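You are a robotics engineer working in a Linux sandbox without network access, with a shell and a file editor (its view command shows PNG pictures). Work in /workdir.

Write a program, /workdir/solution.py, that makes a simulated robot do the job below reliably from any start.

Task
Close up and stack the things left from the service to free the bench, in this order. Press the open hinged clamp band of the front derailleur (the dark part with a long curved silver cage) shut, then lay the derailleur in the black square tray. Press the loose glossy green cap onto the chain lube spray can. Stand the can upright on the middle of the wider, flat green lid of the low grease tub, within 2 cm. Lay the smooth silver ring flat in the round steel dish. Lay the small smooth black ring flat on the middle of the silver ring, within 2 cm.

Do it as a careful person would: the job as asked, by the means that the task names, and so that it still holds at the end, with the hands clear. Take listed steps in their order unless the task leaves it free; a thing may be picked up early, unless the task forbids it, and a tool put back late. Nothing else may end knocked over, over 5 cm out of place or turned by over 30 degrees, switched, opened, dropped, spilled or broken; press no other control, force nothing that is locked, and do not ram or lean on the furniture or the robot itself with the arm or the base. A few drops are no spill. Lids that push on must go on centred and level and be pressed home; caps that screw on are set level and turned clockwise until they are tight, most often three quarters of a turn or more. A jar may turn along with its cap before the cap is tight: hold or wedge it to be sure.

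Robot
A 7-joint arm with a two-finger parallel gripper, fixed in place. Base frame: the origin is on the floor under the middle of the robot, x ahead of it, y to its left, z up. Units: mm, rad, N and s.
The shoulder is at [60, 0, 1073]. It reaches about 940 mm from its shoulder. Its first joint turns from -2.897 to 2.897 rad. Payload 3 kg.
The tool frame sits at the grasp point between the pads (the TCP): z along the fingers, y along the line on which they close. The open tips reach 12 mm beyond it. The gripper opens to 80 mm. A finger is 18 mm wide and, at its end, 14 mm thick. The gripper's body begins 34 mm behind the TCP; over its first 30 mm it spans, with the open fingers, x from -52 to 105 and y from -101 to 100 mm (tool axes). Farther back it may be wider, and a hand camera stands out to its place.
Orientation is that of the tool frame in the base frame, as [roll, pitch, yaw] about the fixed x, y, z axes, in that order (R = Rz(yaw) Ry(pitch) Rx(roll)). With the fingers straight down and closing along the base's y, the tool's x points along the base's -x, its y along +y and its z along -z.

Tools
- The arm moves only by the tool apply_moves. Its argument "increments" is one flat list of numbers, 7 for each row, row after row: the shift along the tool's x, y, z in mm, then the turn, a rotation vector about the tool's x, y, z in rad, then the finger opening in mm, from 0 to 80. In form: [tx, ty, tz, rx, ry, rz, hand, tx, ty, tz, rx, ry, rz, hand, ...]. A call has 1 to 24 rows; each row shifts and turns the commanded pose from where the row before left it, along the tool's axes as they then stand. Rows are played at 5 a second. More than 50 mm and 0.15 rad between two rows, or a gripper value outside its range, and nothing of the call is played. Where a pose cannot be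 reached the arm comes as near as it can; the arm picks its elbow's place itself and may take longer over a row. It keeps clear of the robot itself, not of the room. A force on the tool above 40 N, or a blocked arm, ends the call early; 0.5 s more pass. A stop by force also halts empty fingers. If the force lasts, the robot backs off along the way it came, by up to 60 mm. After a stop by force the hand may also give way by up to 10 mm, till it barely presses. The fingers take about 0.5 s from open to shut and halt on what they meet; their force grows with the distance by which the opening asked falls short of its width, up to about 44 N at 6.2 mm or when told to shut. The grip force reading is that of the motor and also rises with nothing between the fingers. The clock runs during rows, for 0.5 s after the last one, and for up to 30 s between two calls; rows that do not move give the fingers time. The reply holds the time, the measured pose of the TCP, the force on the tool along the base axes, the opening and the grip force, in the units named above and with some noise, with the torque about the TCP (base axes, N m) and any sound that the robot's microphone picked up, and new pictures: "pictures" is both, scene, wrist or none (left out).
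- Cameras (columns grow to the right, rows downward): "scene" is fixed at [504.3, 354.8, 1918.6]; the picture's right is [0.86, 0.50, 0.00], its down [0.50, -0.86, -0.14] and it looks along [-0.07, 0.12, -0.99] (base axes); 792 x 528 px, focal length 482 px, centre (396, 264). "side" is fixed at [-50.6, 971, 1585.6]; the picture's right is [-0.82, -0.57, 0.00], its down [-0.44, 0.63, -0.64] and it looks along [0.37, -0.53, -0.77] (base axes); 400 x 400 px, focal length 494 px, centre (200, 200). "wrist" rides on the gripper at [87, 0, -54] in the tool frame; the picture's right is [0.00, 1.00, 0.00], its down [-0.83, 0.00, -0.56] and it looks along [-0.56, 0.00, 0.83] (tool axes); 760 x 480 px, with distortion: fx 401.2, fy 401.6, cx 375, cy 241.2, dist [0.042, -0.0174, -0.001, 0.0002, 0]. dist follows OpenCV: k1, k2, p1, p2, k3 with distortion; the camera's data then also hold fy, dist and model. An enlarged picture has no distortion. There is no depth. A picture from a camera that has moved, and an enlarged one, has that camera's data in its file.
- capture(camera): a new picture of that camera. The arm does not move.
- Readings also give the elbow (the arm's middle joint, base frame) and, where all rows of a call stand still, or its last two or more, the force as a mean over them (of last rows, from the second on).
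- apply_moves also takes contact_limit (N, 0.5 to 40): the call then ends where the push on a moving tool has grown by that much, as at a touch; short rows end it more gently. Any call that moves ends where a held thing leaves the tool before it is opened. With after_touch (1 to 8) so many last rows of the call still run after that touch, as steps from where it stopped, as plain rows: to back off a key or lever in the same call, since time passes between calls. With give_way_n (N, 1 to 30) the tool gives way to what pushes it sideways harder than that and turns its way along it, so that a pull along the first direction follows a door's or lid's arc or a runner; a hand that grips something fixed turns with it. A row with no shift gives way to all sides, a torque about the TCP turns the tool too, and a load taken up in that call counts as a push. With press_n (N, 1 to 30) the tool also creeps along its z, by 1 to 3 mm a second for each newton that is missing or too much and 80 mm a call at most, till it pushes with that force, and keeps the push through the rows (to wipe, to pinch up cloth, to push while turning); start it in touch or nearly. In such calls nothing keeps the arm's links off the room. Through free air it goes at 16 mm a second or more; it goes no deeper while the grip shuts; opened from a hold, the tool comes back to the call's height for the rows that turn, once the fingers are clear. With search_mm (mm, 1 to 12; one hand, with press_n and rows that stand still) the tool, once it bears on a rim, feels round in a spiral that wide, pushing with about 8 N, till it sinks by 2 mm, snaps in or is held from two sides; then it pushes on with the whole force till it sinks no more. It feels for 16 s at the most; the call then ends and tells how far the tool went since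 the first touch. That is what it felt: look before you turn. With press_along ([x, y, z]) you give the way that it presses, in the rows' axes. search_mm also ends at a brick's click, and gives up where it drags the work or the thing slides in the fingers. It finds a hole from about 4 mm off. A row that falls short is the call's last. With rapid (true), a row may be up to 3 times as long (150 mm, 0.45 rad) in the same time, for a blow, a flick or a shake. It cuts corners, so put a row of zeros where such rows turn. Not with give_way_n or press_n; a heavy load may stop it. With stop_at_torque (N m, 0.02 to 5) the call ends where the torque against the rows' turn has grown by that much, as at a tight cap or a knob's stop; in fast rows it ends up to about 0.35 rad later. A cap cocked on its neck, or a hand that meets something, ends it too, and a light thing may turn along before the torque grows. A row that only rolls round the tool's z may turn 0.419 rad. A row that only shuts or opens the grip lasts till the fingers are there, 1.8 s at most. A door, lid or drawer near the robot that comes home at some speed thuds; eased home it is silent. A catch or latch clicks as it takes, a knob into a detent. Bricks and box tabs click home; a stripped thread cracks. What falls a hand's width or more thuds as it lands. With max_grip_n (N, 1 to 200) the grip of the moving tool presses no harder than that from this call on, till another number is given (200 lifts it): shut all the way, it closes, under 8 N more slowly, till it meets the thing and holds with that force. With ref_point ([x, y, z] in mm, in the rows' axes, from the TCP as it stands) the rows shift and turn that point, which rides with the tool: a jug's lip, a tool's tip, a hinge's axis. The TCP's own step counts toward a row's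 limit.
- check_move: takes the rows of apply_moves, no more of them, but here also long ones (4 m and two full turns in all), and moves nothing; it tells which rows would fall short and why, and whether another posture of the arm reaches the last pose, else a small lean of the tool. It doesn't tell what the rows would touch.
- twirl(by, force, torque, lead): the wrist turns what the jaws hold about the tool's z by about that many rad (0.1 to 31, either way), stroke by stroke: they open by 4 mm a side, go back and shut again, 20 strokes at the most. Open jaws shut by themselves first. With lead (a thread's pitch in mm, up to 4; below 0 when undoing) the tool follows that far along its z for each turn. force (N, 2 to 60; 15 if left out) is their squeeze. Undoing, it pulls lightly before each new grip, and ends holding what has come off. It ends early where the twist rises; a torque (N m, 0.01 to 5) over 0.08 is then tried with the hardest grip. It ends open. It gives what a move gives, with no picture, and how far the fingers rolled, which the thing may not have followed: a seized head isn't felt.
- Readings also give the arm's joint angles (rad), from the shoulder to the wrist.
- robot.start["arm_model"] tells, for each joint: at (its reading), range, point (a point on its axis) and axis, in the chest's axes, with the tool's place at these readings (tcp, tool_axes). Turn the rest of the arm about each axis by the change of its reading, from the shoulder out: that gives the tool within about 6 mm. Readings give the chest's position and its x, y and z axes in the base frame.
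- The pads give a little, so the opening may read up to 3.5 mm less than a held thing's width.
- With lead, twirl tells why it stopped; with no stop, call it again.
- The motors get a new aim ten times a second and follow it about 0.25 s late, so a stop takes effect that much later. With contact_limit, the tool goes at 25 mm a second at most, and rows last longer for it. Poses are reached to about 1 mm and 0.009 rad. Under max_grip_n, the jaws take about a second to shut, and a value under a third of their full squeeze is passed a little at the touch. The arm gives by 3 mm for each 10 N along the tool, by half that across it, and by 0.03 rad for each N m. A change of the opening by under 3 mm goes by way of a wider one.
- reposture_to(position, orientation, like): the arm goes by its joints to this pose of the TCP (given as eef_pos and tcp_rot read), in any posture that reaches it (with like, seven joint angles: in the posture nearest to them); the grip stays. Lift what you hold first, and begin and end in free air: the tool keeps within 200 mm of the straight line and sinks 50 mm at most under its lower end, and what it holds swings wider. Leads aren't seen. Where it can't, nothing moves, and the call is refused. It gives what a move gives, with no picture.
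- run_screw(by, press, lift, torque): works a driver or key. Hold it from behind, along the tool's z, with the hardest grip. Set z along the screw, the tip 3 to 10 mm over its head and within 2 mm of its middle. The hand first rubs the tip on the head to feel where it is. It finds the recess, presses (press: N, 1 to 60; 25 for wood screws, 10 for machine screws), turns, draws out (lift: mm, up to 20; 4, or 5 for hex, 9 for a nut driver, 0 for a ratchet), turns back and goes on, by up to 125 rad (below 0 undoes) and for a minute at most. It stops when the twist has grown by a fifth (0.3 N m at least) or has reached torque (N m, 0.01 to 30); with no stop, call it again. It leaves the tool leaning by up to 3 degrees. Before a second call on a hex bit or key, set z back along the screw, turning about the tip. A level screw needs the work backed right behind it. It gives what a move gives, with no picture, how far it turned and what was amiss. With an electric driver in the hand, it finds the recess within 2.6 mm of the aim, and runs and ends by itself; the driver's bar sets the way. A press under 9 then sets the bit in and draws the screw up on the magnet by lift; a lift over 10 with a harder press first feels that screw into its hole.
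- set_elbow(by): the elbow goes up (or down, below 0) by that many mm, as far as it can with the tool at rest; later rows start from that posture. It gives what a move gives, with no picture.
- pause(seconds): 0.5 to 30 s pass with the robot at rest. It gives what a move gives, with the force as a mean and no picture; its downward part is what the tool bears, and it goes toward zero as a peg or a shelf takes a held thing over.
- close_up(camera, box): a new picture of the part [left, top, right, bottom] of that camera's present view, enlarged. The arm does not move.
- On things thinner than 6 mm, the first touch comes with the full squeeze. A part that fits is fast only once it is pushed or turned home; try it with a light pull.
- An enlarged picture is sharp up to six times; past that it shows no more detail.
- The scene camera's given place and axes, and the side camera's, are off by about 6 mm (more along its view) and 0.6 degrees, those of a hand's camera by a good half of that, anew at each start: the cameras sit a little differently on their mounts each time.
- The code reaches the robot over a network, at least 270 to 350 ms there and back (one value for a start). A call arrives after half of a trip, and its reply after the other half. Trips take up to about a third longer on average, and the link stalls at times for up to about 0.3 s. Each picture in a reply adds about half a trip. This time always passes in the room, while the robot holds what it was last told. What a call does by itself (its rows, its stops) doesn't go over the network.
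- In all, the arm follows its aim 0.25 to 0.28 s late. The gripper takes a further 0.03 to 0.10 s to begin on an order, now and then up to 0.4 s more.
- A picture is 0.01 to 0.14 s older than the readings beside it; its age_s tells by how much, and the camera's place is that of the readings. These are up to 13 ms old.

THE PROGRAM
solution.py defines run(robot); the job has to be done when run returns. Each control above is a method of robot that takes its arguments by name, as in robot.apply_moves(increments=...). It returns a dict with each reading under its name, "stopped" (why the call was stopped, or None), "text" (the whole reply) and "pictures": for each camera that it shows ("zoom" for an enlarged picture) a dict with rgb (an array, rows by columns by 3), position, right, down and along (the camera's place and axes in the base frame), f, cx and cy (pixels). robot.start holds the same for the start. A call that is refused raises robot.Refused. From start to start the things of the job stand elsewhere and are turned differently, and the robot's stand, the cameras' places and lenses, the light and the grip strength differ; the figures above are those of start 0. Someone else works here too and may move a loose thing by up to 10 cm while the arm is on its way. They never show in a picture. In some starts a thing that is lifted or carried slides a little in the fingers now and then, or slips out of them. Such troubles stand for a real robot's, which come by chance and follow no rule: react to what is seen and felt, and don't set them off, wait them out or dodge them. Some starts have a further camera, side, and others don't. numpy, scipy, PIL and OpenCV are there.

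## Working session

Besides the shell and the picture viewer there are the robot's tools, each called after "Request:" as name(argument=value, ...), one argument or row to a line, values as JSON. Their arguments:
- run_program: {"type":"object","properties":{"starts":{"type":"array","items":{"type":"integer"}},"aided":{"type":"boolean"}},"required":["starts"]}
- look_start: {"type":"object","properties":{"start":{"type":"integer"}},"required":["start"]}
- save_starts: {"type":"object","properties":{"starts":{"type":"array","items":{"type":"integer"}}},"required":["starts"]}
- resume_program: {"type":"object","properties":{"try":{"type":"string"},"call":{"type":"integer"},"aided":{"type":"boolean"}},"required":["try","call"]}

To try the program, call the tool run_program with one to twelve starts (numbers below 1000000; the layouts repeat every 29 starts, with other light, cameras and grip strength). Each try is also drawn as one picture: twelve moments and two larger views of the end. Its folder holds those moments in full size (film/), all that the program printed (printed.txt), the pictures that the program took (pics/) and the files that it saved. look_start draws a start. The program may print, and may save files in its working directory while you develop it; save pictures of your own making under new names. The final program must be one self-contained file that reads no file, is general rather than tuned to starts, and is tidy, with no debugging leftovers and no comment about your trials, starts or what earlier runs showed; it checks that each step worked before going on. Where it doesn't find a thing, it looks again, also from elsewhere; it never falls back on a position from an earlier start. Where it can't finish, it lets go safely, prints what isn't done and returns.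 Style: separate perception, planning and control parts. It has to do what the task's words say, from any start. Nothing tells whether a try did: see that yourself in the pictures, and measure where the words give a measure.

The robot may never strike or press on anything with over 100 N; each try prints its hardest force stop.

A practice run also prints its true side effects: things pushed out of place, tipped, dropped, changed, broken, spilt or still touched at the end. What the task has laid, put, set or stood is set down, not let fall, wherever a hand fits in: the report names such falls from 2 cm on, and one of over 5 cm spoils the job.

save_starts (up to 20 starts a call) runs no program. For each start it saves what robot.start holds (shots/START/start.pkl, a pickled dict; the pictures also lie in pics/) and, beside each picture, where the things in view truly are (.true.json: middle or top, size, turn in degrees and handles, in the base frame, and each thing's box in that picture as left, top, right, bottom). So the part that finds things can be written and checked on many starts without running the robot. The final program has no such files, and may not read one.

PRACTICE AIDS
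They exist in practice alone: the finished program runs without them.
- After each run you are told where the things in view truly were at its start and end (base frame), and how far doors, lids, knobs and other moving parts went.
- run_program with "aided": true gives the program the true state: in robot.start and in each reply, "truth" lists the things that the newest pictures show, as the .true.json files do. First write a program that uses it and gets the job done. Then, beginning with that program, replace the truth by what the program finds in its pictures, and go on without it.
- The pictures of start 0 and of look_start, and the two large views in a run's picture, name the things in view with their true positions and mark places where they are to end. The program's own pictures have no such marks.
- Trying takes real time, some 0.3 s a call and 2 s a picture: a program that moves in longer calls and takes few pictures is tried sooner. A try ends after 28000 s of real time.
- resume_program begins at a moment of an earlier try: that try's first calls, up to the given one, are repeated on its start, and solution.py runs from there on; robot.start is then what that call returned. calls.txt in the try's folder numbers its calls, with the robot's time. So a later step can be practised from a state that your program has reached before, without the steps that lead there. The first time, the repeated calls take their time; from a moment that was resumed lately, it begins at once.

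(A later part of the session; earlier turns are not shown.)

```bash
cd /workdir && sed -n 1,400p src/p1_perception.py
```

```text
# ======================================================================================
# Perception: cameras, the shapes of the things, and finding those shapes in pictures
# ======================================================================================


def camera_pose(picture):
    axes = np.column_stack([picture["right"], picture["down"], picture["along"]])
    return Pose(picture["position"], Rotation.from_matrix(axes).as_matrix())


class View:
    """One picture and its camera's pose as given; mount is a measured correction of that pose."""

    def __init__(self, picture, given=None, mount=None):
        self.rgb = picture["rgb"]
        self.height, self.width = self.rgb.shape[:2]
        self.given = given or camera_pose(picture)
        self.pose = self.given @ (mount or Pose())
        self.focal = np.array([picture["f"], picture.get("fy", picture["f"])])
        self.centre = np.array([picture["cx"], picture["cy"]]) - 0.5
        self.distortion = picture.get("dist")
        self.usable = np.zeros((self.height, self.width), np.float32)
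        self.usable[3:-3, 3:-3] = 1
        self.tone = np.log(self.rgb.astype(np.float32) + 15)
        self._slopes = None

    def project(self, points):
        c = self.pose.local(points)
        n = c[..., :2] / np.maximum(c[..., 2:], 1.0)
        if self.distortion is not None:
            k1, k2, p1, p2 = self.distortion[:4]
            x, y = n[..., 0], n[..., 1]
            r = np.minimum(x * x + y * y, 2.0)
            gain = 1 + k1 * r + k2 * r * r
            n = np.stack([x * gain + 2 * p1 * x * y + p2 * (r + 2 * x * x),
                          y * gain + 2 * p2 * x * y + p1 * (r + 2 * y * y)], -1)
        return n * self.focal + self.centre

    def on_plane(self, pixels, z):
        n = (np.asarray(pixels, float).reshape(-1, 2) - self.centre) / self.focal
        if self.distortion is not None:
            n = cv2.undistortPoints(n[:, None], np.eye(3), np.array(self.distortion, float))[:, 0]
        rays = np.column_stack([n, np.ones(len(n))]) @ self.pose.R.T
        return self.pose.p + rays * ((z - self.pose.p[2]) / np.minimum(rays[:, 2:], -1e-3))

    def mm_per_pixel(self, points):
        return np.maximum(self.pose.local(points)[..., 2], 1.0) / self.focal[0]

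    @staticmethod
    def sample(image, pixels):
        grid = np.clip(pixels, -9, 9000).astype(np.float32)
        grid = grid if grid.ndim == 3 else grid[:, None]
        values = cv2.remap(image, grid, None, cv2.INTER_LINEAR)
        return values.reshape(pixels.shape[:-1] + image.shape[2:])

    def sees(self, pixels):
        return self.sample(self.usable, pixels) > 0.99

    def hide(self, points, margin=4):
        """Leave out the part of the picture that the hull of these points covers."""
        points = points[self.pose.local(points)[:, 2] > 8]
        if len(points) > 2:
            hull = cv2.convexHull(np.clip(self.project(points), -4000, 4000).astype(np.int32))
            cv2.fillConvexPoly(self.usable, hull, 0)
            cv2.polylines(self.usable, [hull], True, 0, 2 * margin)

    def colours(self, points):
        """The colours at those of the points that are in view."""
        pixels = self.project(points)
        return self.sample(self.rgb, pixels)[self.sees(pixels)].astype(float) + 1

    @property
    def slopes(self):
        if self._slopes is None:
            self._slopes = tone_slopes(self.tone, 0.8)
        return self._slopes

    def from_above(self, corner, cells, step):
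        """The picture laid flat on a level plane: its tones, and where they are usable."""
        grid = lattice(np.arange(cells[0]), np.arange(cells[1]), [0]) * step + corner
        pixels = self.project(grid).reshape(cells[0], cells[1], 2)
        shrink = step / float(np.median(self.mm_per_pixel(grid[::97])))
        tone = cv2.GaussianBlur(self.tone, (0, 0), 0.4 * shrink) if shrink > 1.2 else self.tone
        return self.sample(tone, pixels), self.sees(pixels)


def tone_slopes(tone, sigma):
    """Slopes of the three colour tones along the columns and along the rows."""
    smooth = cv2.GaussianBlur(tone, (0, 0), sigma)
    return cv2.Scharr(smooth, -1, 1, 0, scale=1 / 32), cv2.Scharr(smooth, -1, 0, 1, scale=1 / 32)


# ---------------------------------------------------------------------------- shapes


def trace(corners, spacing, closed=True):
    """Points and tangents along a polyline."""
    corners = np.asarray(corners, float)
    if closed:
        corners = np.vstack([corners, corners[:1]])
    steps = np.diff(corners, axis=0)
    ends = np.cumsum(np.linalg.norm(steps, axis=1))
    along = np.arange(spacing / 2, ends[-1], spacing)
    side = np.searchsorted(ends, along)
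    tangents = steps[side] / np.linalg.norm(steps[side], axis=1, keepdims=True)
    return corners[side + 1] - tangents * (ends[side] - along)[:, None], tangents


def level(corners, z):
    return np.column_stack([np.asarray(corners, float), np.full(len(corners), float(z))])


def oval(x, y, short, long, degrees, z):
    return Pose([x, y, z], about_z(math.radians(degrees))).world(circle(0.5, 0, 24) * [short, long, 1])


def rounded_box(half_x, half_y, radius, z):
    arc = circle(radius, 0, 24)
    return np.vstack([arc[np.arange(6 * k, 6 * k + 7) % 24] + [sx * (half_x - radius), sy * (half_y - radius), z]
                      for k, (sx, sy) in enumerate([(1, 1), (-1, 1), (-1, -1), (1, -1)])])


def joined(traces):
    return np.vstack([t[0] for t in traces]), np.vstack([t[1] for t in traces])


class Turned:
    """A round thing: its section as (radius, height) corners, with the origin under its foot.

    rims are the circles that show as edges, walls the stretches whose outline shows, and
    marks the circles that are looked for from above.
    """

    def __init__(self, name, section, rims, walls, marks, looks_right):
        self.name, self.rims, self.walls, self.looks_right = name, rims, walls, looks_right
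        self.radius, self.height = np.max(section, axis=0)
        self.turns, self.step = [0.0], min(1.6, self.radius / 14)
        self.marks = [(z, trace(circle(r, 0, 72), 0.7), 1.0) for r, z in marks]
        self.hull = np.vstack([circle(r, z, 20) for r, z in section if r > 0])
        self.parts = [self.hull]
        outline = np.vstack([section, trace(level(section, 0), 11)[0][:, :2]])
        self.skin = np.vstack([circle(r, z, 1 + int(0.7 * r)) for r, z in outline])
        solid = np.zeros((int(self.height * 4) + 17, int(self.radius * 4) + 17), np.uint8)
        cv2.fillPoly(solid, [np.round(np.array(section) * 4 + 8).astype(np.int32)], 1)
        self._solid = solid > 0

    def blocks(self, points, eye, start=1.5):
        """Which of the points (own frame) the thing's own body hides from the eye."""
        rays = eye - points
        rays /= np.linalg.norm(rays, axis=1, keepdims=True)
        along = np.arange(start, math.hypot(2 * self.radius, self.height), 1.0)
        q = points[:, None] + rays[:, None] * along[None, :, None]
        row = np.clip(q[..., 2] * 4 + 8.5, 0, self._solid.shape[0] - 1).astype(int)
        column = np.clip(np.hypot(q[..., 0], q[..., 1]) * 4 + 8.5, 0, self._solid.shape[1] - 1).astype(int)
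        return self._solid[row, column].sum(1) > 1

    def edges(self, eye):
        """Points and tangents (own frame) of the edges that show from the eye."""
        points, tangents = joined([trace(circle(r, z, 72), 1.2 + r / 25) for r, z in self.rims])
        outward = points * [1, 1, 0] / np.hypot(points[:, :1], points[:, 1:2])
        hidden = self.blocks(points + 0.5 * outward, eye) & self.blocks(points - 0.5 * outward, eye)
        traces = [(points[~hidden], tangents[~hidden])]
        away, bearing = math.hypot(eye[0], eye[1]), math.atan2(eye[1], eye[0])
        for r0, z0, r1, z1 in self.walls:
            cosine = (r0 + (r1 - r0) * (eye[2] - z0) / (z1 - z0)) / max(away, 1e-6)
            for side in (-1, 1) if abs(cosine) < 0.95 else ():
                out = heading(bearing + side * math.acos(cosine))
                line, along = trace([out * r0 + UP * z0, out * r1 + UP * z1], 2.0, closed=False)
                hidden = self.blocks(line + out, eye)
                traces.append((line[~hidden], along[~hidden]))
        return joined(traces)


class Rounded(Turned):
    """A convex, glossy round thing: its highlights wander, so only its outline and rims count."""

    def __init__(self, name, section, rims, marks, looks_right):
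        super().__init__(name, section, rims, [], marks, looks_right)
        self._surface = np.vstack([circle(r, z, 90) for r, z in section if r > 0])

    def edges(self, eye):
        middle = UP * self.height / 2
        rays = (self._surface - eye) @ rot(swing(UP, unit(middle - eye)))
        flat = rays[:, :2] / np.maximum(rays[:, 2:], 30) * max(np.linalg.norm(middle - eye), 30)
        order = cv2.convexHull(flat.astype(np.float32), returnPoints=False)[:, 0]
        order = np.append(order, order[0])
        ends = np.append(0, np.cumsum(np.linalg.norm(np.diff(flat[order], axis=0), axis=1)))
        along = np.arange(0.5, ends[-1] - 0.5, 1.5)
        before, after = (np.column_stack([np.interp(along + k, ends, c) for c in self._surface[order].T])
                         for k in (-0.5, 0.5))
        outline = (before + after) / 2, (after - before) / np.linalg.norm(after - before, axis=1, keepdims=True)
        return joined([outline, super().edges(eye)]) if self.rims else outline


class Outlined:
    """A thing known by lines on it; marks are the level ones that are looked for from above."""

    def __init__(self, name, lines, marks, parts, turns, step, looks_right):
        self.name, self.marks, self.turns, self.step, self.looks_right = name, marks, turns, step, looks_right
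        self.parts = parts
        self.hull = self.skin = np.vstack(parts)
        self._edges = joined(lines)
        self.radius = np.hypot(self.hull[:, 0], self.hull[:, 1]).max()
        self.height = self.hull[:, 2].max()

    def edges(self, eye):
        return self._edges


def brightness(view, pose, points):
    colours = view.colours(pose.world(points))
    return colours.mean(1) if len(colours) > 3 else np.full(1, np.nan)


def is_green(colours):
    return (colours[..., 1] > 1.16 * colours[..., 0] + 3) & (colours[..., 1] > 1.06 * colours[..., 2] + 2)


def green_share(view, pose, points):
    colours = view.colours(pose.world(points))
    return is_green(colours).mean() if len(colours) > 3 else np.nan


def disc(radius, z):
    return np.vstack([circle(radius * k / 4, z, 10 * k) for k in range(1, 5)])


def looks_black_ring(view, pose):
    """Its glossy top may shine, so it is told by being thin: the ground shows in and around it."""
    close, apart = (np.median(brightness(view, pose, circle(r, 10, 40))) for r in (21, 28))
    hole = np.percentile(brightness(view, pose, disc(10, 10)), 80)
    return 0.68 < close / apart < 1.05 and 0.78 < close / hole < 1.45


def looks_silver_ring(view, pose):
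    band = brightness(view, pose, circle(18.5, 12, 40))
    around = np.median(brightness(view, pose, circle(31, 6, 40)))
    return np.percentile(band, 20) > 0.5 * around and not green_share(view, pose, circle(18.5, 12, 40)) > 0.3


def looks_dish(view, pose):
    return np.median(brightness(view, pose, disc(50, 13))) > 0.8 * np.median(brightness(view, pose, circle(88, 20, 60)))


def looks_cap(view, pose):
    return green_share(view, pose, disc(24, 30)) > 0.55


def looks_tub(view, pose):
    return green_share(view, pose, circle(38, 49, 60)) > 0.8


def looks_can(view, pose):
    nozzle = np.median(brightness(view, pose, disc(6, 161)))
    return nozzle > 70 and not green_share(view, pose, disc(24, 142)) > 0.4


def looks_capped_can(view, pose):
    return green_share(view, pose, disc(24, 160)) > 0.55


def looks_tray(view, pose):
    inside = np.median(brightness(view, pose, lattice(np.arange(-70, 71, 14), np.arange(-84, 85, 14), [25])))
    return inside < 0.75 * np.median(brightness(view, pose, trace(rounded_box(108, 124, 20, 25), 8)[0]))


def looks_derailleur(view, pose):
    return np.median(brightness(view, pose, lattice([-6, 0, 6, 12], np.arange(-42, 25, 5), [12]))) < 170


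RING_BORE = 14.5


def ring_shape(name, outer, height, looks_right, inner=RING_BORE):
    section = [(inner, 0), (outer, 0), (outer, height), (inner, height)]
    top = [(inner, height), (outer, height)]
    return Turned(name, section, top + [(inner, 0), (outer, 0)], [(outer, 0, outer, height)], top, looks_right)


BLACK_RING = ring_shape("black ring", 17.35, 9.8, looks_black_ring)
SILVER_RING = ring_shape("silver ring", 22.1, 11.8, looks_silver_ring)
DISH_FLOOR = 13.2
DISH = Turned("steel dish", [(0, 0), (64, 0), (74.2, 41.6), (72, 41.6), (63.2, 12.7), (0, 12.7)],
              [(74.2, 41.6), (63.2, 12.7)], [], [(74.2, 41.6), (63.2, 12.7)], looks_dish)
CAP_SECTION = [(32.5, 0), (31.7, 41), (31.3, 42.9), (30.2, 44.5), (28.6, 45.6), (26.7, 46), (0, 46)]
CAP = Rounded("green cap", [(0, 0)] + CAP_SECTION, [], [(31.5, 43)], looks_cap)
TUB = Turned("grease tub", [(0, 0), (39, 0), (39, 35), (43, 35), (43, 47.5), (42, 49), (0, 49)],
             [(42.5, 48.6), (38.9, 1.5)], [(39, 0, 39, 35)], [(42.5, 48.5)], looks_tub)
CAN = Turned("spray can", [(0, 0), (32.6, 0), (32.6, 125), (24, 141), (16.5, 146), (16.5, 149.5), (8, 149.5),
                           (8, 161.5), (0, 161.5)],
             [(32.7, 0), (32.5, 124), (16.2, 149.4), (13.1, 149.5), (7.8, 160)], [(32.6, 3, 32.6, 123)],
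             [(32.6, 2), (32.5, 124), (16.2, 149.5), (13.1, 149.5), (7.8, 160)], looks_can)
CAP_SEAT = 130.3
CAPPED_CAN = Rounded("capped spray can", [(0, 0), (32.6, 0)] + [(r, CAP_SEAT + z) for r, z in CAP_SECTION],
                     [(32.6, CAP_SEAT)], [(31.5, 173), (32.6, 2)], looks_capped_can)

TRAY_FLOOR, TRAY_RIM, TRAY_INSIDE = 3.5, 34.0, (73.0, 88.0)
TRAY = Outlined("black tray",
                [trace(rounded_box(87.5, 102.8, 13, TRAY_RIM), 4), trace(rounded_box(81.7, 97, 13, TRAY_RIM), 8)],
                [(TRAY_RIM, trace(rounded_box(87.5, 102.8, 13, 0), 1.5), 1.0)],
                [np.vstack([trace(rounded_box(73 + k, 88 + k, 13, z), 8)[0] for k, z in [(3, 3), (9, 34), (15, 34)]])],
                np.radians(np.arange(0, 180, 3)), 2.5, looks_tray)

# The derailleur's frame: z up from its foot, x along the clamp's hinge towards the cage.
HINGE = np.array([-26.2, -22.7, 17.0])
BAND_CENTRE, BAND_RADIUS, BAND_WIDTH = np.array([-26.2, -4.7, 17.3]), 17.2, 16.0
CAGE_TOP = [(-1.4, -85.5), (-4.9, -78.9), (18.6, -65.5), (21.5, -57.5), (34.9, -37.5), (45.2, -13.1), (49.9, 13.2),
            (47.2, 31.4), (37.7, 44.3), (40.4, 52.0), (51.8, 53.2), (65.2, 48.9), (69.1, 42.2), (66.0, 8.0),
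            (56.9, -27.5), (40.5, -56.0), (19.8, -74.9)]
CAGE_HOLES = [(51.3, 43.0, 6.1, 21.9, 77), (56.6, 19.4, 8.0, 20.6, 4), (54.1, -6.2, 6.6, 6.6, 0),
              (50.3, -23.9, 6.7, 6.7, 0), (37.9, -45.8, 9.8, 24.8, 144)]
CAGE_LOW = [(-16.2, -92.0), (-20.2, -84.8), (3.8, -70.7), (6.3, -62.4), (19.5, -41.5), (29.5, -15.0), (34.3, 11.0),
            (31.8, 27.0), (22.3, 40.0), (25.0, 48.5)]
FOOT = [(-12.5, -30), (-9, -43), (-3, -50.5), (4, -52.2), (11, -50), (17, -42), (22, -30), (26, -10), (26, 5),
        (22, 18), (16, 29), (8, 34), (0, 34)]
CABLE_ARM = [(34, 52), (31, 62), (29.5, 75), (30.5, 88), (34.5, 102), (38, 114), (38, 126)]


def derailleur_shape():
    cage = [level(CAGE_TOP, 51.7)] + [oval(*hole, 51.7) for hole in CAGE_HOLES]
    screws = [oval(-3.5, y, 7.4, 7.4, 0, 27.5) for y in (12, 27.3)]
    low = trace(level(CAGE_LOW, 34.5), 2.0, closed=False)
    foot = trace(level(FOOT, 6), 2.0, closed=False)
    lines = [trace(loop, 1.5) for loop in cage + screws + [oval(4.7, -9.6, 15.2, 15.2, 0, 5.5)]] + [low, foot]
    marks = [(51.7, joined([trace(loop, 1.0) for loop in cage]), 3.0), (34.5, low, 1.0)]
    top, under, base, arm = (trace(level(line, z), 8)[0] for line, z in
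                             [(CAGE_TOP, 52), (CAGE_LOW, 33), (FOOT, 0), (CABLE_ARM, 36)])
    parts = [np.vstack([top, under, base]), np.vstack([arm - [4, 0, 0], arm + [4, 0, 5]]),
             lattice([-35, -19], [-24, -12, 0, 12, 22], [0, 17, 34])]
    return Outlined("derailleur", lines, marks, parts, np.radians(np.arange(0, 360, 4)), 1.6, looks_derailleur)


DERAILLEUR = derailleur_shape()


def band_edges(angle):
    """The edges of the clamp's hinged half (derailleur's frame) when it is open by the angle."""
    arc = [BAND_CENTRE - HINGE + BAND_RADIUS * np.array([0, math.cos(a), math.sin(a)])
           for a in np.radians(np.arange(170, 14, -5))]
    side, lug = np.array([BAND_WIDTH / 2, 0, 0]), np.array([0, 45.0, 4.5])
    points, tangents = joined([trace(np.vstack([arc, lug]) + k * side, 1.0, closed=False) for k in (-1, 1)]
                              + [trace([lug - side, lug + side], 0.7, closed=False)])
    hinge = Pose(HINGE, rot([angle, 0, 0]))
    return hinge.world(points), tangents @ hinge.R.T


def finger_hulls(opening):
    """Corners (tool frame) of the tip and of the shank of each finger."""
    half = opening / 2
    tip = lattice([-9.5, 9.5], [half - 1, half + 14], [-8, 11])
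    shank = np.vstack([lattice([-10, 10], [half, half + 15], [-6]), lattice([-11, 11], [half + 3, half + 29], [-36])])
    return [hull * [1, side, 1] for side in (-1, 1) for hull in (tip, shank)]


# ---------------------------------------------------------------------------- fitting


def edge_profiles(view, points, tangents, offsets):
    """Edge strength across the projected edges, at offsets in mm, for the points in view."""
    pixels = view.project(points)
    along = view.project(points + 0.3 * tangents) - pixels
    scale = view.mm_per_pixel(points)
    length = np.linalg.norm(along, axis=1)
    keep = view.sees(pixels) & (length * scale > 0.05)
    if not keep.any():
        return keep, None, None, None, None
    pixels, scale, along = pixels[keep], scale[keep], along[keep] / length[keep, None]
    normals = along[:, ::-1] * [1, -1]
    spots = pixels[:, None] + normals[:, None] * (offsets[None, :] / scale[:, None])[..., None]
    gx, gy = (view.sample(slope, spots) for slope in view.slopes)
    across = np.linalg.norm(gx * normals[:, None, :1] + gy * normals[:, None, 1:], axis=2)
    askew = np.linalg.norm(gx * along[:, None, :1] + gy * along[:, None, 1:], axis=2)
    return keep, pixels, normals, scale, np.maximum(across - 1.5 * askew, 0) * view.sees(spots)


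def saturated(strength):
    return strength ** 2 / (strength ** 2 + 0.025 ** 2)


def support(view, points, tangents, slack=0.5):
    """How well the picture bears out these edges (0 to 1), and the share of them in view."""
    slack = max(slack, 0.7 * float(np.median(view.mm_per_pixel(points))))
    keep, _, _, _, strength = edge_profiles(view, points, tangents, np.linspace(-slack, slack, 5))
    return (float(saturated(strength.max(1)).mean()) if keep.any() else 0.0), float(keep.mean())


def shape_support(view, shape, pose, slack=0.5):
    points, tangents = shape.edges(pose.local(view.pose.p))
    return support(view, pose.world(points), tangents @ pose.R.T, slack)


def edge_matches(view, shape, pose, reach):
    """For the shape's edge points, the nearest clear edge of the picture within reach."""
    points, tangents = shape.edges(pose.local(view.pose.p))
    if len(points) < 8:
        return None
    reach = max(reach, 1.5 * float(view.mm_per_pixel(pose.world(points.mean(0)))))
    offsets = np.linspace(-reach, reach, 31)
    keep, pixels, normals, scale, strength = edge_profiles(view, pose.world(points), tangents @ pose.R.T, offsets)
    if keep.sum() < 8:
```

```bash
cd /workdir && sed -n 400,740p src/p1_perception.py; cat dev/mk.sh dev/x_steps.py dev/x_slip.py dev/calls.py dev/ed.py
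```

```text
    if keep.sum() < 8:
        return None
    before, at, after = strength[:, :-2], strength[:, 1:-1], strength[:, 2:]
    merit = ((at > before) & (at >= after)) * np.sqrt(at) * saturated(at) * np.exp(-(offsets[1:-1] / reach) ** 2)
    rows, best = np.arange(len(at)), merit.argmax(1)
    before, at, after = before[rows, best], at[rows, best], after[rows, best]
    fraction = np.clip(0.5 * (after - before) / np.maximum(2 * at - before - after, 1e-9), -0.5, 0.5)
    shift = (offsets[1:-1][best] + fraction * (offsets[1] - offsets[0])) / scale
    weight = np.sqrt(saturated(at)) * (merit[rows, best] > 0) * scale
    return view, points[keep], pixels + normals * shift[:, None], normals * weight[:, None]


FROM_NEAR, FROM_AFAR = (3.0, 1.5, 0.8), (10.0, 10.0, 6.0, 3.0, 1.5, 0.8)


def fit_shape(views, shape, pose, moves=None, reaches=FROM_NEAR, reluctance=0.03):
    """Move the shape onto the pictures' edges, on its support unless other moves are given.

    moves has a row (shift, turn) in the base frame for each way in which the shape may move.
    """
    if moves is None:
        moves = np.eye(6)[[0, 1] if isinstance(shape, Turned) and abs(pose.axis[2]) > 0.9 else [0, 1, 5]]
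    for reach in reaches:
        matches = [m for m in (edge_matches(view, shape, pose, reach) for view in views) if m]
        if not matches:
            break
        middle = pose.world([0, 0, shape.height / 2])

        def moved(x):
            change = x @ moves
            return pose.turned(change[3:] / 40, middle).shifted(change[:3])

        def misfit(x):
            trial = moved(x)
            terms = [((view.project(trial.world(points)) - pixels) * normals).sum(1)
                     for view, points, pixels, normals in matches]
            return np.concatenate(terms + [reluctance * x])

        pose = moved(least_squares(misfit, np.zeros(len(moves)), loss="cauchy", f_scale=reach / 4, max_nfev=25).x)
    return pose


class Sighting:
    """Where a shape was seen: its score in the search, its edges' match and the share in view."""

    def __init__(self, view, shape, pose, score=0.0):
        self.pose, self.score = pose, score
        self.match, self.share = shape_support(view, shape, pose)


def refitted(view, shape, sighting):
    """A fit may catch on the wrong one of two close edges; try it from all around as well."""
    for offset in circle(4.5, 0, 8) if sighting.match < 0.88 else ():
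        trial = Sighting(view, shape, fit_shape([view], shape, sighting.pose.shifted(offset)))
        if trial.match > sighting.match + 0.03 and trial.share > 0.9 * sighting.share:
            sighting = trial
    return sighting


def direction_field(view, corner, cells, step):
    """Edges of the picture laid flat, as complex numbers at twice their normal's angle."""
    tone, usable = view.from_above(corner, cells, step)
    along_y, along_x = tone_slopes(tone, 0.9)
    doubled = ((along_x + 1j * along_y) ** 2).sum(2)
    usable = cv2.erode(usable.astype(np.uint8), np.ones((5, 5)))
    return (doubled / (np.abs(doubled) + 0.035 ** 2) * usable).astype(np.complex64)


def search_upright(view, shape, low, high, base, count=4):
    """The likeliest upright poses of the shape on a support at height base, within a box."""
    step = max(shape.step, 0.75 * float(view.mm_per_pixel(np.append((low + high) / 2, base))))
    pad = shape.radius + 4 * step
    corner = np.array([low[0] - pad, low[1] - pad, base])
    cells = [fft.next_fast_len(int((high[k] - low[k] + 2 * pad) / step)) for k in (0, 1)]
    fields = {z: fft.fft2(direction_field(view, corner + UP * z, cells, step)) for z in {m[0] for m in shape.marks}}
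    total = sum(weight for _, _, weight in shape.marks)
    best, best_turn = np.full(cells, -1.0, np.float32), np.zeros(cells, np.float32)
    for turn in shape.turns:
        R, product = about_z(turn), 0
        for z, (points, tangents), weight in shape.marks:
            cell = np.round(points @ R.T / step).astype(int)
            t = tangents @ R.T
            stencil = np.zeros(cells, np.complex64)
            np.add.at(stencil, (cell[:, 0], cell[:, 1]), -(t[:, 0] + 1j * t[:, 1]) ** 2 * weight / total / len(t))
            product = product + fields[z] * np.conj(fft.fft2(stencil))
        score = fft.ifft2(product).real
        best_turn[score > best] = turn
        best = np.maximum(best, score)
    edge = int(pad / step)
    inner = np.zeros(cells, bool)
    inner[edge:-edge, edge:-edge] = True
    peaks = np.argwhere(inner & (best > 0.2) & (best == ndimage.maximum_filter(best, int(14 / step))))
    found = []
    for i, j in sorted(peaks, key=lambda cell: -best[cell[0], cell[1]])[:30]:
        pose = Pose(corner + [i * step, j * step, 0], about_z(best_turn[i, j]))
        sighting = Sighting(view, shape, fit_shape([view], shape, pose), float(best[i, j]))
        if shape.looks_right(view, sighting.pose):
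            found.append(sighting)
            if len(found) == count:
                break
    return sorted(found, key=lambda s: -s.match - s.score)


def search_fallen(view, shape, middle, reach, tilt, moves):
    """Sightings of the cap or the capped can at about this tilt, from green patches level with the middle."""
    corner, cells = middle - [reach, reach, 0], int(2 * reach / 3)
    tone, usable = view.from_above(corner, (cells, cells), 3.0)
    green = ndimage.binary_fill_holes(is_green(np.exp(tone) - 14) & usable)
    depth = cv2.GaussianBlur(3 * ndimage.distance_transform_edt(green), (0, 0), 1.5)
    found, slides = [], 6 * np.arange(-(shape.height // 25), shape.height // 25 + 1)

    def best_fit(starts, reaches):
        trials = [Sighting(view, shape, fit_shape([view], shape, start, moves, reaches), 0.6) for start in starts]
        return max(trials, key=lambda s: s.match)

    for cell in np.argwhere((depth > 12) & (depth < 40) & (depth == ndimage.maximum_filter(depth, 15))):
        starts = [Pose(corner + [*(3 * cell), 0], tipped(bearing, tilt)) @ Pose(UP * (CAP.height / 2 - shape.height))
                  for bearing in BEARINGS]
        starts.sort(key=lambda start: -shape_support(view, shape, start, 3.0)[0])
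        aligned = best_fit(starts[:5], FROM_AFAR).pose
        found.append(best_fit([aligned @ Pose(UP * slide) for slide in slides], FROM_NEAR))
    return found


def right_way_round(view, pose, likely_axis):
    """The cap's outline hardly tells its ends apart, but the open one is dark and has a crisp lip."""
    ways = [fit_shape([view], CAP, way) for way in (pose, pose @ Pose(UP * CAP.height, rot([0.0, math.pi, 0.0])))]
    open_near, shut_near = sorted(ways, key=lambda way: way.local(view.pose.p)[2])
    sight = unit(open_near.local(view.pose.p) - UP * CAP.height / 2)
    lip, tangents = trace(circle(31.7, 0, 72), 1.0)
    near = lip[:, :2] @ unit(sight[:2]) > 10
    crispness, share = support(view, open_near.world(lip[near]), tangents[near] @ open_near.R.T, 0.6)
    if share < 0.7 or not 0.2 < -sight[2] < 0.93:
        return max(ways, key=lambda way: way.axis @ likely_axis)
    end, wall = (np.median(brightness(view, open_near, points)) for points in (-0.8 * lip[near], lip[near] + UP * 12))
    return open_near if crispness > 0.79 and end < 0.9 * wall else shut_near


def band_opening(view, pose):
    """The angle by which the derailleur's band stands open in the picture."""
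    angles = np.radians(np.arange(0, 111, 5))
    edges = [band_edges(angle) for angle in angles]
    return angles[np.argmax([support(view, pose.world(p), t @ pose.R.T)[0] for p, t in edges])]


def held_pose(view, shape, expected, tool):
    """Where a held thing is: between the pads it can only slide and turn about their line."""
    x, y, z = tool.R.T
    moves = np.array([[*x, 0, 0, 0], [*y, 0, 0, 0], [*z, 0, 0, 0], [0, 0, 0, *y]])
    best = Sighting(view, shape, fit_shape([view], shape, expected, moves[1:2]))
    for count, reaches in (3, FROM_NEAR), (3, FROM_AFAR), (4, FROM_AFAR):
        trial = Sighting(view, shape, fit_shape([view], shape, expected, moves[:count], reaches, 0.3))
        if trial.match > best.match + 0.1 and trial.share > 0.8 * best.share and trial.pose.gap(expected)[0] < 18:
            best = trial
    return best.pose


def clutter(view, centre, half):
    """Points of a level square at which the picture shows the edges of things."""
    corner = centre - [half, half, 0]
    tone, usable = view.from_above(corner, (int(half * 2), int(half * 2)), 1.0)
    strength = np.hypot(*tone_slopes(tone, 1.0)).mean(2) * cv2.erode(usable.astype(np.uint8), np.ones((7, 7)))
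    if not strength.any():
        return np.zeros((0, 3))
    busy = strength > 3 * np.percentile(strength[strength > 0], 40) + 0.025
    cells = np.argwhere(cv2.blur(busy.astype(np.float32), (3, 3))[::3, ::3] > 0.3) * 3
    return level(cells, 0) + corner


# ---------------------------------------------------------------------------- calibration


def peak_offset(scores):
    """The place of the highest score, between cells, and how firm it is in each direction."""
    i, j = np.unravel_index(scores.argmax(), scores.shape)
    if scores[i, j] < 0.7 or min(i, j) == 0 or max(i, j) == len(scores) - 1:
        return None
    q = scores[i - 1:i + 2, j - 1:j + 2]
    cross = (q[2, 2] + q[0, 0] - q[0, 2] - q[2, 0]) / 4
    bend = -np.array([[q[2, 1] + q[0, 1] - 2 * q[1, 1], cross], [cross, q[1, 2] + q[1, 0] - 2 * q[1, 1]]])
    firmness, directions = np.linalg.eigh(bend)
    if firmness[0] < 1e-4:
        return None
    fraction = np.linalg.solve(bend, [q[2, 1] - q[0, 1], q[1, 2] - q[1, 0]]) / 2
    if np.abs(fraction).max() > 1.5:
        return None
    return np.array([i, j]) - len(scores) // 2 + fraction, (directions * np.sqrt(firmness / firmness[1])).T


def grain_ties(views, centre, reach, half=220, patch=16):
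    """Pairs of rays from two pictures that meet the same spot of the bench's grain."""
    corner, flats, ties = centre - [half, half, 0], [], []
    for view in views:
        tone, usable = view.from_above(corner, (2 * half, 2 * half), 1.0)
        grey = tone.mean(2)
        dark = ndimage.maximum_filter(grey < np.percentile(grey, 80) - 0.7, 9)
        grain = cv2.GaussianBlur(grey, (0, 0), 0.8) - cv2.GaussianBlur(grey, (0, 0), 4)
        flats.append((view, grain, ndimage.minimum_filter(usable & ~dark, 2 * patch)))
    spots = lattice(*[np.arange(patch + reach, 2 * half - patch - reach, 20)] * 2).astype(int)
    for k, (first, grain, plain) in enumerate(flats):
        for second, other, also_plain in flats[k + 1:]:
            for i, j in spots[(plain & also_plain)[spots[:, 0], spots[:, 1]]]:
                wide = patch + reach
                peak = peak_offset(cv2.matchTemplate(other[i - wide:i + wide, j - wide:j + wide],
                                                     grain[i - patch:i + patch, j - patch:j + patch],
                                                     cv2.TM_CCOEFF_NORMED))
                if peak:
                    spot = corner + [i, j, 0]
                    rays = first.pose.local(spot), second.pose.local(spot + [*peak[0], 0])
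                    ties.append(([first.given.p, second.given.p], [first.given.R, second.given.R], rays, peak[1]))
    return [np.array(column) for column in zip(*ties)]


def calibrate(views, centre):
    """The hand camera's mount correction and the bench's height, or None if they stay unsure."""
    x = np.append(np.zeros(6), centre[2])
    for reach in (28, 5):
        for view in views:
            view.pose = view.given @ Pose(x[:3], rot(x[3:6] / 300))
        ties = grain_ties(views, np.append(centre[:2], x[6]), reach)
        if not ties or len(ties[0]) < 40:
            return None
        places, axes, rays, firmness = ties

        def misfit(y):
            eyes = places + axes @ y[:3]
            lines = np.einsum("nkij,nkj->nki", axes, rays @ rot(y[3:6] / 300).T)
            spots = (eyes + lines * (y[6] - eyes[..., 2:]) / lines[..., 2:])[..., :2]
            return np.append(np.einsum("nij,nj->ni", firmness, spots[:, 0] - spots[:, 1]), 0.02 * y[:6])

        for scale in (3.0, 1.0, 0.3):
            x = least_squares(misfit, x, loss="cauchy", f_scale=scale).x
    if np.median(np.abs(misfit(x))) > 0.3:
        return None
    return Pose(x[:3], rot(x[3:6] / 300)), x[6]


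# ---------------------------------------------------------------------------- the bench

# For each thing that may carry another: the height and the radius of the face on which it does.
CARRIERS = {TRAY: (TRAY_FLOOR, 85), DISH: (DISH_FLOOR, 60), TUB: (TUB.height, 32),
            SILVER_RING: (SILVER_RING.height, 14)}
MAY_REST_ON = {DERAILLEUR: [TRAY], CAP: [DISH, TUB], CAPPED_CAN: [TUB], SILVER_RING: [DISH],
               BLACK_RING: [DISH, SILVER_RING]}
# The match that tells a thing from what looks like it; a little less confirms it where it was before.
SURE_MATCH = {DERAILLEUR: 0.64, TRAY: 0.64, CAN: 0.64, CAP: 0.7, CAPPED_CAN: 0.68, TUB: 0.75, DISH: 0.75,
              SILVER_RING: 0.72, BLACK_RING: 0.86}


class Bench:
    """What is known of the bench: its height, and where each thing was seen first (its home) and last.

    Things that were dropped or have gone from their place are upset: they may lie in any way.
    """

    def __init__(self):
        self.height = 760.0  # A usual workbench, until calibration has measured this one.
        self.poses, self.homes, self.upset = {}, {}, set()

    def set_height(self, height):
        self.poses = {shape: pose.raised(height - self.height) for shape, pose in self.poses.items()}
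        self.height = height

    def supports(self, shape):
        """The top, middle and radius of each known thing on which this shape may rest."""
        return [(self.poses[c].p[2] + CARRIERS[c][0], self.poses[c].p, CARRIERS[c][1])
                for c in MAY_REST_ON.get(shape, []) if c in self.poses]

    def rest_height(self, shape, point):
        return max([self.height] + [top for top, middle, radius in self.supports(shape)
                                    if flat_distance(point, middle) < radius])

    def stands(self, shape):
        pose = self.poses[shape]
        return pose.tilt < 0.15 and abs(pose.p[2] - self.rest_height(shape, pose.p)) < 6

    def is_borne(self, shape, pose):
        """A bigger green thing looks like a cap in mid air; a fallen thing must rest on something."""
        lowest, middle = pose.world(shape.hull)[:, 2].min(), pose.world(UP * shape.height / 2)
        if shape is CAP and CAN in self.poses and flat_distance(middle, self.poses[CAN].p) < 35:
            return 100 < lowest - self.height < CAN.height + 5
        return -8 < lowest - self.height < 25 or abs(lowest - self.rest_height(shape, middle)) < 8

    def as_fallen(self, view, shape, sighting):
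        """A thing that fell may lean on something, and the cap may lie either way round."""
        pose = sighting.pose
        if shape is CAP:
            pose = right_way_round(view, pose, self.poses.get(CAP, Pose()).axis)
        free = fit_shape([view], shape, pose, np.eye(6), (6.0, 3.0) + FROM_NEAR, 0.3)
        if isinstance(shape, Turned):
            pose, free = (Pose(p.p, tipped(p.bearing, p.tilt)) for p in (pose, free))
        resting, leaning = Sighting(view, shape, pose), Sighting(view, shape, free)
        leaning.match -= 0.07
        return leaning if leaning.match > resting.match and self.is_borne(shape, free) else resting

    def fallen(self, view, shape, low, high):
        """Sightings of the cap or the capped can on its side on the bench, and of the cap askew on the can."""
        middle, reach = np.append((low + high) / 2, self.height + shape.radius), np.max(high - low) / 2 + 90
        found = search_fallen(view, shape, middle, reach, math.pi / 2, np.eye(6)[[0, 1, 5]])
        if shape is CAP and CAN in self.poses:
            top = self.poses[CAN].p + UP * (CAP_SEAT + 25)
            found += search_fallen(view, CAP, top, 90, 0.4, np.eye(6)[[0, 1, 3, 4]])
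        return [s for s in found if self.is_borne(shape, s.pose)]

    def candidates(self, view, shape, low, high):
        """Sightings of the shape within a box, on the bench or on what may carry it."""
        found = search_upright(view, shape, low, high, self.height)
        for top, middle, radius in self.supports(shape):
            if np.all(middle[:2] + radius > low) and np.all(middle[:2] - radius < high):
                found += search_upright(view, shape, middle[:2] - radius, middle[:2] + radius, top, 2)
        found = [s for s in found if abs(self.rest_height(shape, s.pose.p) - s.pose.p[2]) < 1]
        return found + (self.fallen(view, shape, low, high) if shape in self.upset & {CAP, CAPPED_CAN} else [])

    def leads(self, view, shape, middle, reach):
        """Likely places of the shape in a far picture, the likeliest first."""
        corners = view.on_plane(lattice([0, view.width], [0, view.height]), self.height)[:, :2]
        low, high = np.maximum(corners.min(0), middle[:2] - reach), np.minimum(corners.max(0), middle[:2] + reach)
        if np.any(high - low < 50):
            return []
        found = [s for s in self.candidates(view, shape, low, high) if flat_distance(s.pose.p, middle) < reach]
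        return sorted([s for s in found if s.match + s.score > 1.1], key=lambda s: -s.match - s.score)

    def recognise(self, view, shape, around, reach):
        """Look for the shape near a point of a close picture, and note where it is."""
        found = [s for s in self.candidates(view, shape, around[:2] - reach, around[:2] + reach) if s.share > 0.5]
        known = [self.poses[shape]] if shape in self.poses else []
        again = [Sighting(view, shape, fit_shape([view], shape, pose)) for pose in known]
        if shape in self.upset:
            found, again = ([self.as_fallen(view, shape, s) for s in sightings] for sightings in (found, again))
        needed = SURE_MATCH[shape]
        if again and again[0].share > 0.12 and again[0].match > max([s.match - 0.03 for s in found] + [0]):
            found, needed = again, needed - 0.08 * (shape in self.homes)
        best = found and refitted(view, shape, max(found, key=lambda s: s.match))
        if not best or best.match < needed:
            self.upset |= {shape} & self.homes.keys() & MAY_REST_ON.keys()
            return None
        self.poses[shape] = best.pose
        self.homes.setdefault(shape, best.pose)
        return best.pose
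#!/bin/bash
cd /workdir
if [ "$1" = final ]; then cat src/p*.py > solution.py; else cat src/p*.py dev/debug.py "$@" > solution.py; fi
python -m py_compile solution.py && rm -rf __pycache__ && wc -l solution.py

_init = Job.__init__
def _init2(job, robot):
    _init(job, robot); job.steps = [job.steps[k] for k in _STEPS]
Job.__init__ = _init2

# ---- development: let the load go in mid carry, once for each listed thing
import random
_WHICH = [DERAILLEUR, SILVER_RING, BLACK_RING]; _STEPS = [0, 1, 4, 5]
_move = Arm.move
def _move2(arm, goal, pace):
    h = _JOB[0].handler
    if not h.hold or h.hold.shape not in _WHICH or flat_distance(arm.pose.p, goal.p) < 40: return _move(arm, goal, pace)
    _WHICH.remove(h.hold.shape); rnd = random.Random(int(h.robot.start["eef_pos"][0] * 10) + len(_WHICH))
    way = arm.model.leg(arm.pose, goal, pace); k = rnd.randrange(0, max(1, len(way) - 2)); way = way[:k + 3]
    if len(way) > 24: arm.play(way[:-12]); k -= len(way) - 12; way = way[-12:]
    rows = [[*a.local(b.p), *rotvec(a.R.T @ b.R), 0 if i < k else 80] for i, (a, b) in enumerate(zip([arm.pose] + way, way))]
    arm.read(h.robot.apply_moves(increments=np.ravel(rows).tolist())); arm.set_jaws(0)
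    raise Setback("deliberate slip at height %.0f" % (arm.pose.p[2] - h.bench.height))
Arm.move = _move2
_init = Job.__init__
def _init2(job, robot):
    _init(job, robot); job.steps = [job.steps[k] for k in _STEPS]
Job.__init__ = _init2
import sys,glob
run=sys.argv[1]; a,b=int(sys.argv[2]),int(sys.argv[3])
pics=[f.split('/')[-1][:-4] for f in sorted(glob.glob(f'/workdir/runs/{run}/pics/*.png')) if '/000' not in f]
k=0; t0=0; out=[]
for l in open(f'/workdir/runs/{run}/calls.txt'):
    p=l.split()
    if not p[0].isdigit(): continue
    n,t,name=int(p[0]),float(p[1]),p[3]; s=name[:5] if name!='apply_moves' else ''
    if name=='capture': s=pics[k]; k+=1
    if a<=n<=b: out.append('%d:%s(%.1f)'%(n,s,t-t0))
    t0=t
print(' '.join(out))
def sub(f,a,b,n=1):
    s=open(f).read(); assert s.count(a)>=1,(f,a); assert n!=1 or s.count(a)==1,(f,a,s.count(a)); open(f,'w').write(s.replace(a,b))
G='src/p0_geometry.py'; V='src/p1_perception.py'; P='src/p2_planning.py'; C='src/p3_control.py'; J='src/p4_job.py'
```

```bash
cd /workdir && cat solution.py | head -40; ls runs | tail -20; cat runs/039_start112/printed.txt; python dev/calls.py 039_start112 0 400
```

```text
import numpy as np
from scipy.spatial.transform import Rotation
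def run(robot):
    def show(r):
        R=Rotation.from_euler("xyz",r["tcp_rot"]).as_matrix()
        print(r["eef_pos"],r["force"],r["opening"],[l for l in r["text"].splitlines() if l.startswith(("heard","stopped"))],[(t["name"],t["centre"],t.get("tilt"),((np.array(t["centre"])-r["eef_pos"])@R).round(0).tolist()) for t in r["truth"] if t["name"] in ("lid","chain lube can")])
    show(robot.start)
    r=robot.start
    for k in range(3):
        R=Rotation.from_euler("xyz",r["tcp_rot"]).as_matrix()
        r=robot.apply_moves(increments=[*(R.T@[0,0,-1.5]),0,0,0,0]*16,contact_limit=4.0,pictures="wrist"); show(r)
035_start102
036_start102
037_start102
038_start104
039_start106
039_start107
039_start108
039_start109
039_start110
039_start111
039_start112
039_start113
039_start114
039_start115
039_start116
039_start117
040_start112
040_start113
041_start113
042_start112
press the cap onto the can: the green cap did not come to rest where it should
stand the can on the grease tub: the capped spray can did not come to rest where it should
All steps are done.
1:(28.9) 2:(2.1) 3:repos(1.7) 4:(1.0) 5:006_wrist(0.4) 6:(4.0) 7:(1.1) 8:010_wrist(0.4) 9:(5.9) 10:(2.3) 11:(1.0) 12:015_wrist(0.3) 13:(1.2) 14:(3.9) 15:(1.1) 16:020_wrist(0.3) 17:(3.1) 18:repos(1.8) 19:(1.1) 20:025_wrist(0.3) 21:repos(5.9) 22:(5.7) 23:(2.2) 24:(1.1) 25:032_wrist(0.2) 26:(5.1) 27:repos(1.6) 28:(1.0) 29:037_wrist(0.3) 30:(6.6) 31:(1.1) 32:041_wrist(0.3) 33:(3.8) 34:(1.2) 35:045_wrist(0.3) 36:(6.7) 37:repos(1.8) 38:(1.0) 39:050_wrist(0.3) 40:(3.4) 41:(1.0) 42:054_wrist(0.3) 43:(10.4) 44:(3.0) 45:058_wrist(0.3) 46:(5.8) 47:(1.1) 48:(5.0) 49:(1.7) 50:(1.6) 51:(4.3) 52:(1.4) 53:(2.0) 54:(4.5) 55:(1.0) 56:072_wrist(0.4) 57:(6.5) 58:(1.1) 59:076_wrist(0.3) 60:(3.4) 61:(1.1) 62:079_wrist(0.5) 63:(8.0) 64:(3.8) 65:(2.8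) 66:084_wrist(0.5) 67:(6.1) 68:(1.1) 69:(1.1) 70:(2.9) 71:(2.3) 72:(1.4) 73:(2.0) 74:(3.1) 75:(3.9) 76:(1.0) 77:097_wrist(0.4) 78:(2.2) 79:(2.3) 80:(1.1) 81:(5.7) 82:(1.8) 83:(1.7) 84:(2.0) 85:(1.7) 86:(1.8) 87:(1.6) 88:(1.1) 89:111_wrist(0.3) 90:(4.5) 91:(5.6) 92:(3.3) 93:(1.0) 94:117_wrist(0.3) 95:(3.3) 96:(2.7) 97:(1.1) 98:121_wrist(0.3) 99:(11.1) 100:repos(1.6) 101:(3.1) 102:126_wrist(0.3) 103:(3.5) 104:(2.8) 105:(2.6) 106:(1.5) 107:(2.0) 108:(3.5) 109:(5.3) 110:(1.1) 111:136_wrist(0.3) 112:(2.6) 113:(1.8) 114:(1.3) 115:(1.2) 116:(1.1) 117:pause(2.8) 118:(2.2) 119:(1.0) 120:(2.1) 121:(1.5) 122:(1.4) 123:pause(2.8) 124:(2.9) 125:(4.6) 126:(1.6) 127:(5.8) 128:(1.3) 129:(3.8) 130:(1.7) 131:(2.1) 132:(1.2) 133:(2.3) 134:(5.6) 135:(2.7) 136:(1.0) 137:165_wrist(0.5) 138:(8.9) 139:(2.1) 140:(1.0) 141:170_wrist(0.3) 142:(8.2) 143:(1.0) 144:173_wrist(0.3) 145:(5.0) 146:(1.1) 147:176_wrist(0.3) 148:(11.4) 149:(3.1) 150:180_wrist(0.3) 151:(7.2) 152:(1.3) 153:(2.8) 154:(2.5) 155:(1.5) 156:(2.0) 157:(3.6) 158:(5.4) 159:(1.1) 160:191_wrist(0.4) 161:(2.6) 162:(1.9) 163:(1.2) 164:(1.3) 165:(1.1) 166:pause(2.8) 167:(2.2) 168:(1.1) 169:(3.0) 170:(3.8) 171:(1.7) 172:(2.1) 173:(1.3) 174:(2.3) 175:set_e(1.4) 176:repos(1.7) 177:(5.7) 178:(3.3) 179:set_e(1.3) 180:repos(1.5) 181:(1.0) 182:215_wrist(0.3) 183:(4.2) 184:(1.0) 185:218_wrist(0.5) 186:(5.9) 187:(1.0) 188:222_wrist(0.5) 189:(6.0) 190:(5.7) 191:(3.4) 192:repos(1.8) 193:(1.4) 194:229_wrist(0.4) 195:(2.5) 196:(1.0) 197:(3.0) 198:(2.4) 199:(1.5) 200:(2.0) 201:(1.8) 202:(3.9) 203:(1.0) 204:239_wrist(0.3) 205:(2.5) 206:241_wrist(0.3) 207:(2.9) 208:(2.0) 209:(1.3) 210:(1.4) 211:(1.5) 212:(1.4) 213:(1.5) 214:pause(2.7) 215:(2.1) 216:(3.8) 217:(1.8) 218:(3.7) 219:(1.7) 220:(2.0) 221:(1.2) 222:(1.3) 223:(6.8) 224:(3.4) 225:repos(1.7) 226:(1.0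) 227:264_wrist(0.4) 228:(6.5) 229:266_wrist(0.3) 230:(5.6) 231:(1.0) 232:269_wrist(0.4) 233:(11.2) 234:(3.2) 235:repos(1.7) 236:(1.5) 237:275_wrist(0.3) 238:(3.1) 239:(1.1) 240:(2.9) 241:(3.0) 242:(1.5) 243:(2.0) 244:(1.9) 245:(3.9) 246:(1.0) 247:285_wrist(0.4) 248:(2.7) 249:(1.8) 250:(1.2) 251:(1.5) 252:(1.0) 253:(3.0) 254:(1.4) 255:(2.2) 256:(1.4) 257:set_e(1.8) 258:repos(1.7) 259:(5.6) 260:(1.7) 261:(1.1) 262:301_wrist(0.3) 263:(3.6) 264:(1.1) 265:304_wrist(0.3) 266:(3.5) 267:(1.1) 268:308_wrist(0.3) 269:(4.5) 270:repos(1.6) 271:(3.5) 272:312_wrist(0.3) 273:(4.0) 274:(1.0) 275:(1.8) 276:(2.7) 277:(1.5) 278:(2.1) 279:(1.9) 280:(3.6) 281:(1.0) 282:(1.1) 283:323_wrist(0.4) 284:(1.7) 285:(1.0) 286:(3.8) 287:(1.0) 288:(1.1) 289:(3.1) 290:(1.6) 291:(2.1) 292:(1.5) 293:334_wrist(0.3) 294:(3.9) 295:(4.1) 296:(1.1) 297:338_wrist(0.3) 298:(3.9) 299:(3.5) 300:341_wrist(0.3) 301:(3.5) 302:(1.0) 303:(2.1) 304:(2.9) 305:(1.5) 306:(2.1) 307:(2.2) 308:(4.7) 309:(1.0) 310:(1.0) 311:353_wrist(0.3) 312:(2.3) 313:(1.1) 314:(2.8) 315:(1.0) 316:(1.1) 317:(2.9) 318:(1.7) 319:(2.0) 320:(1.5) 321:363_wrist(0.4) 322:(3.2) 323:(5.7) 324:(1.1) 325:repos(1.6) 326:(1.0) 327:370_wrist(0.3) 328:(6.7) 329:(5.7) 330:(2.3) 331:(1.0) 332:375_wrist(0.4) 333:pause(5.1)
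```

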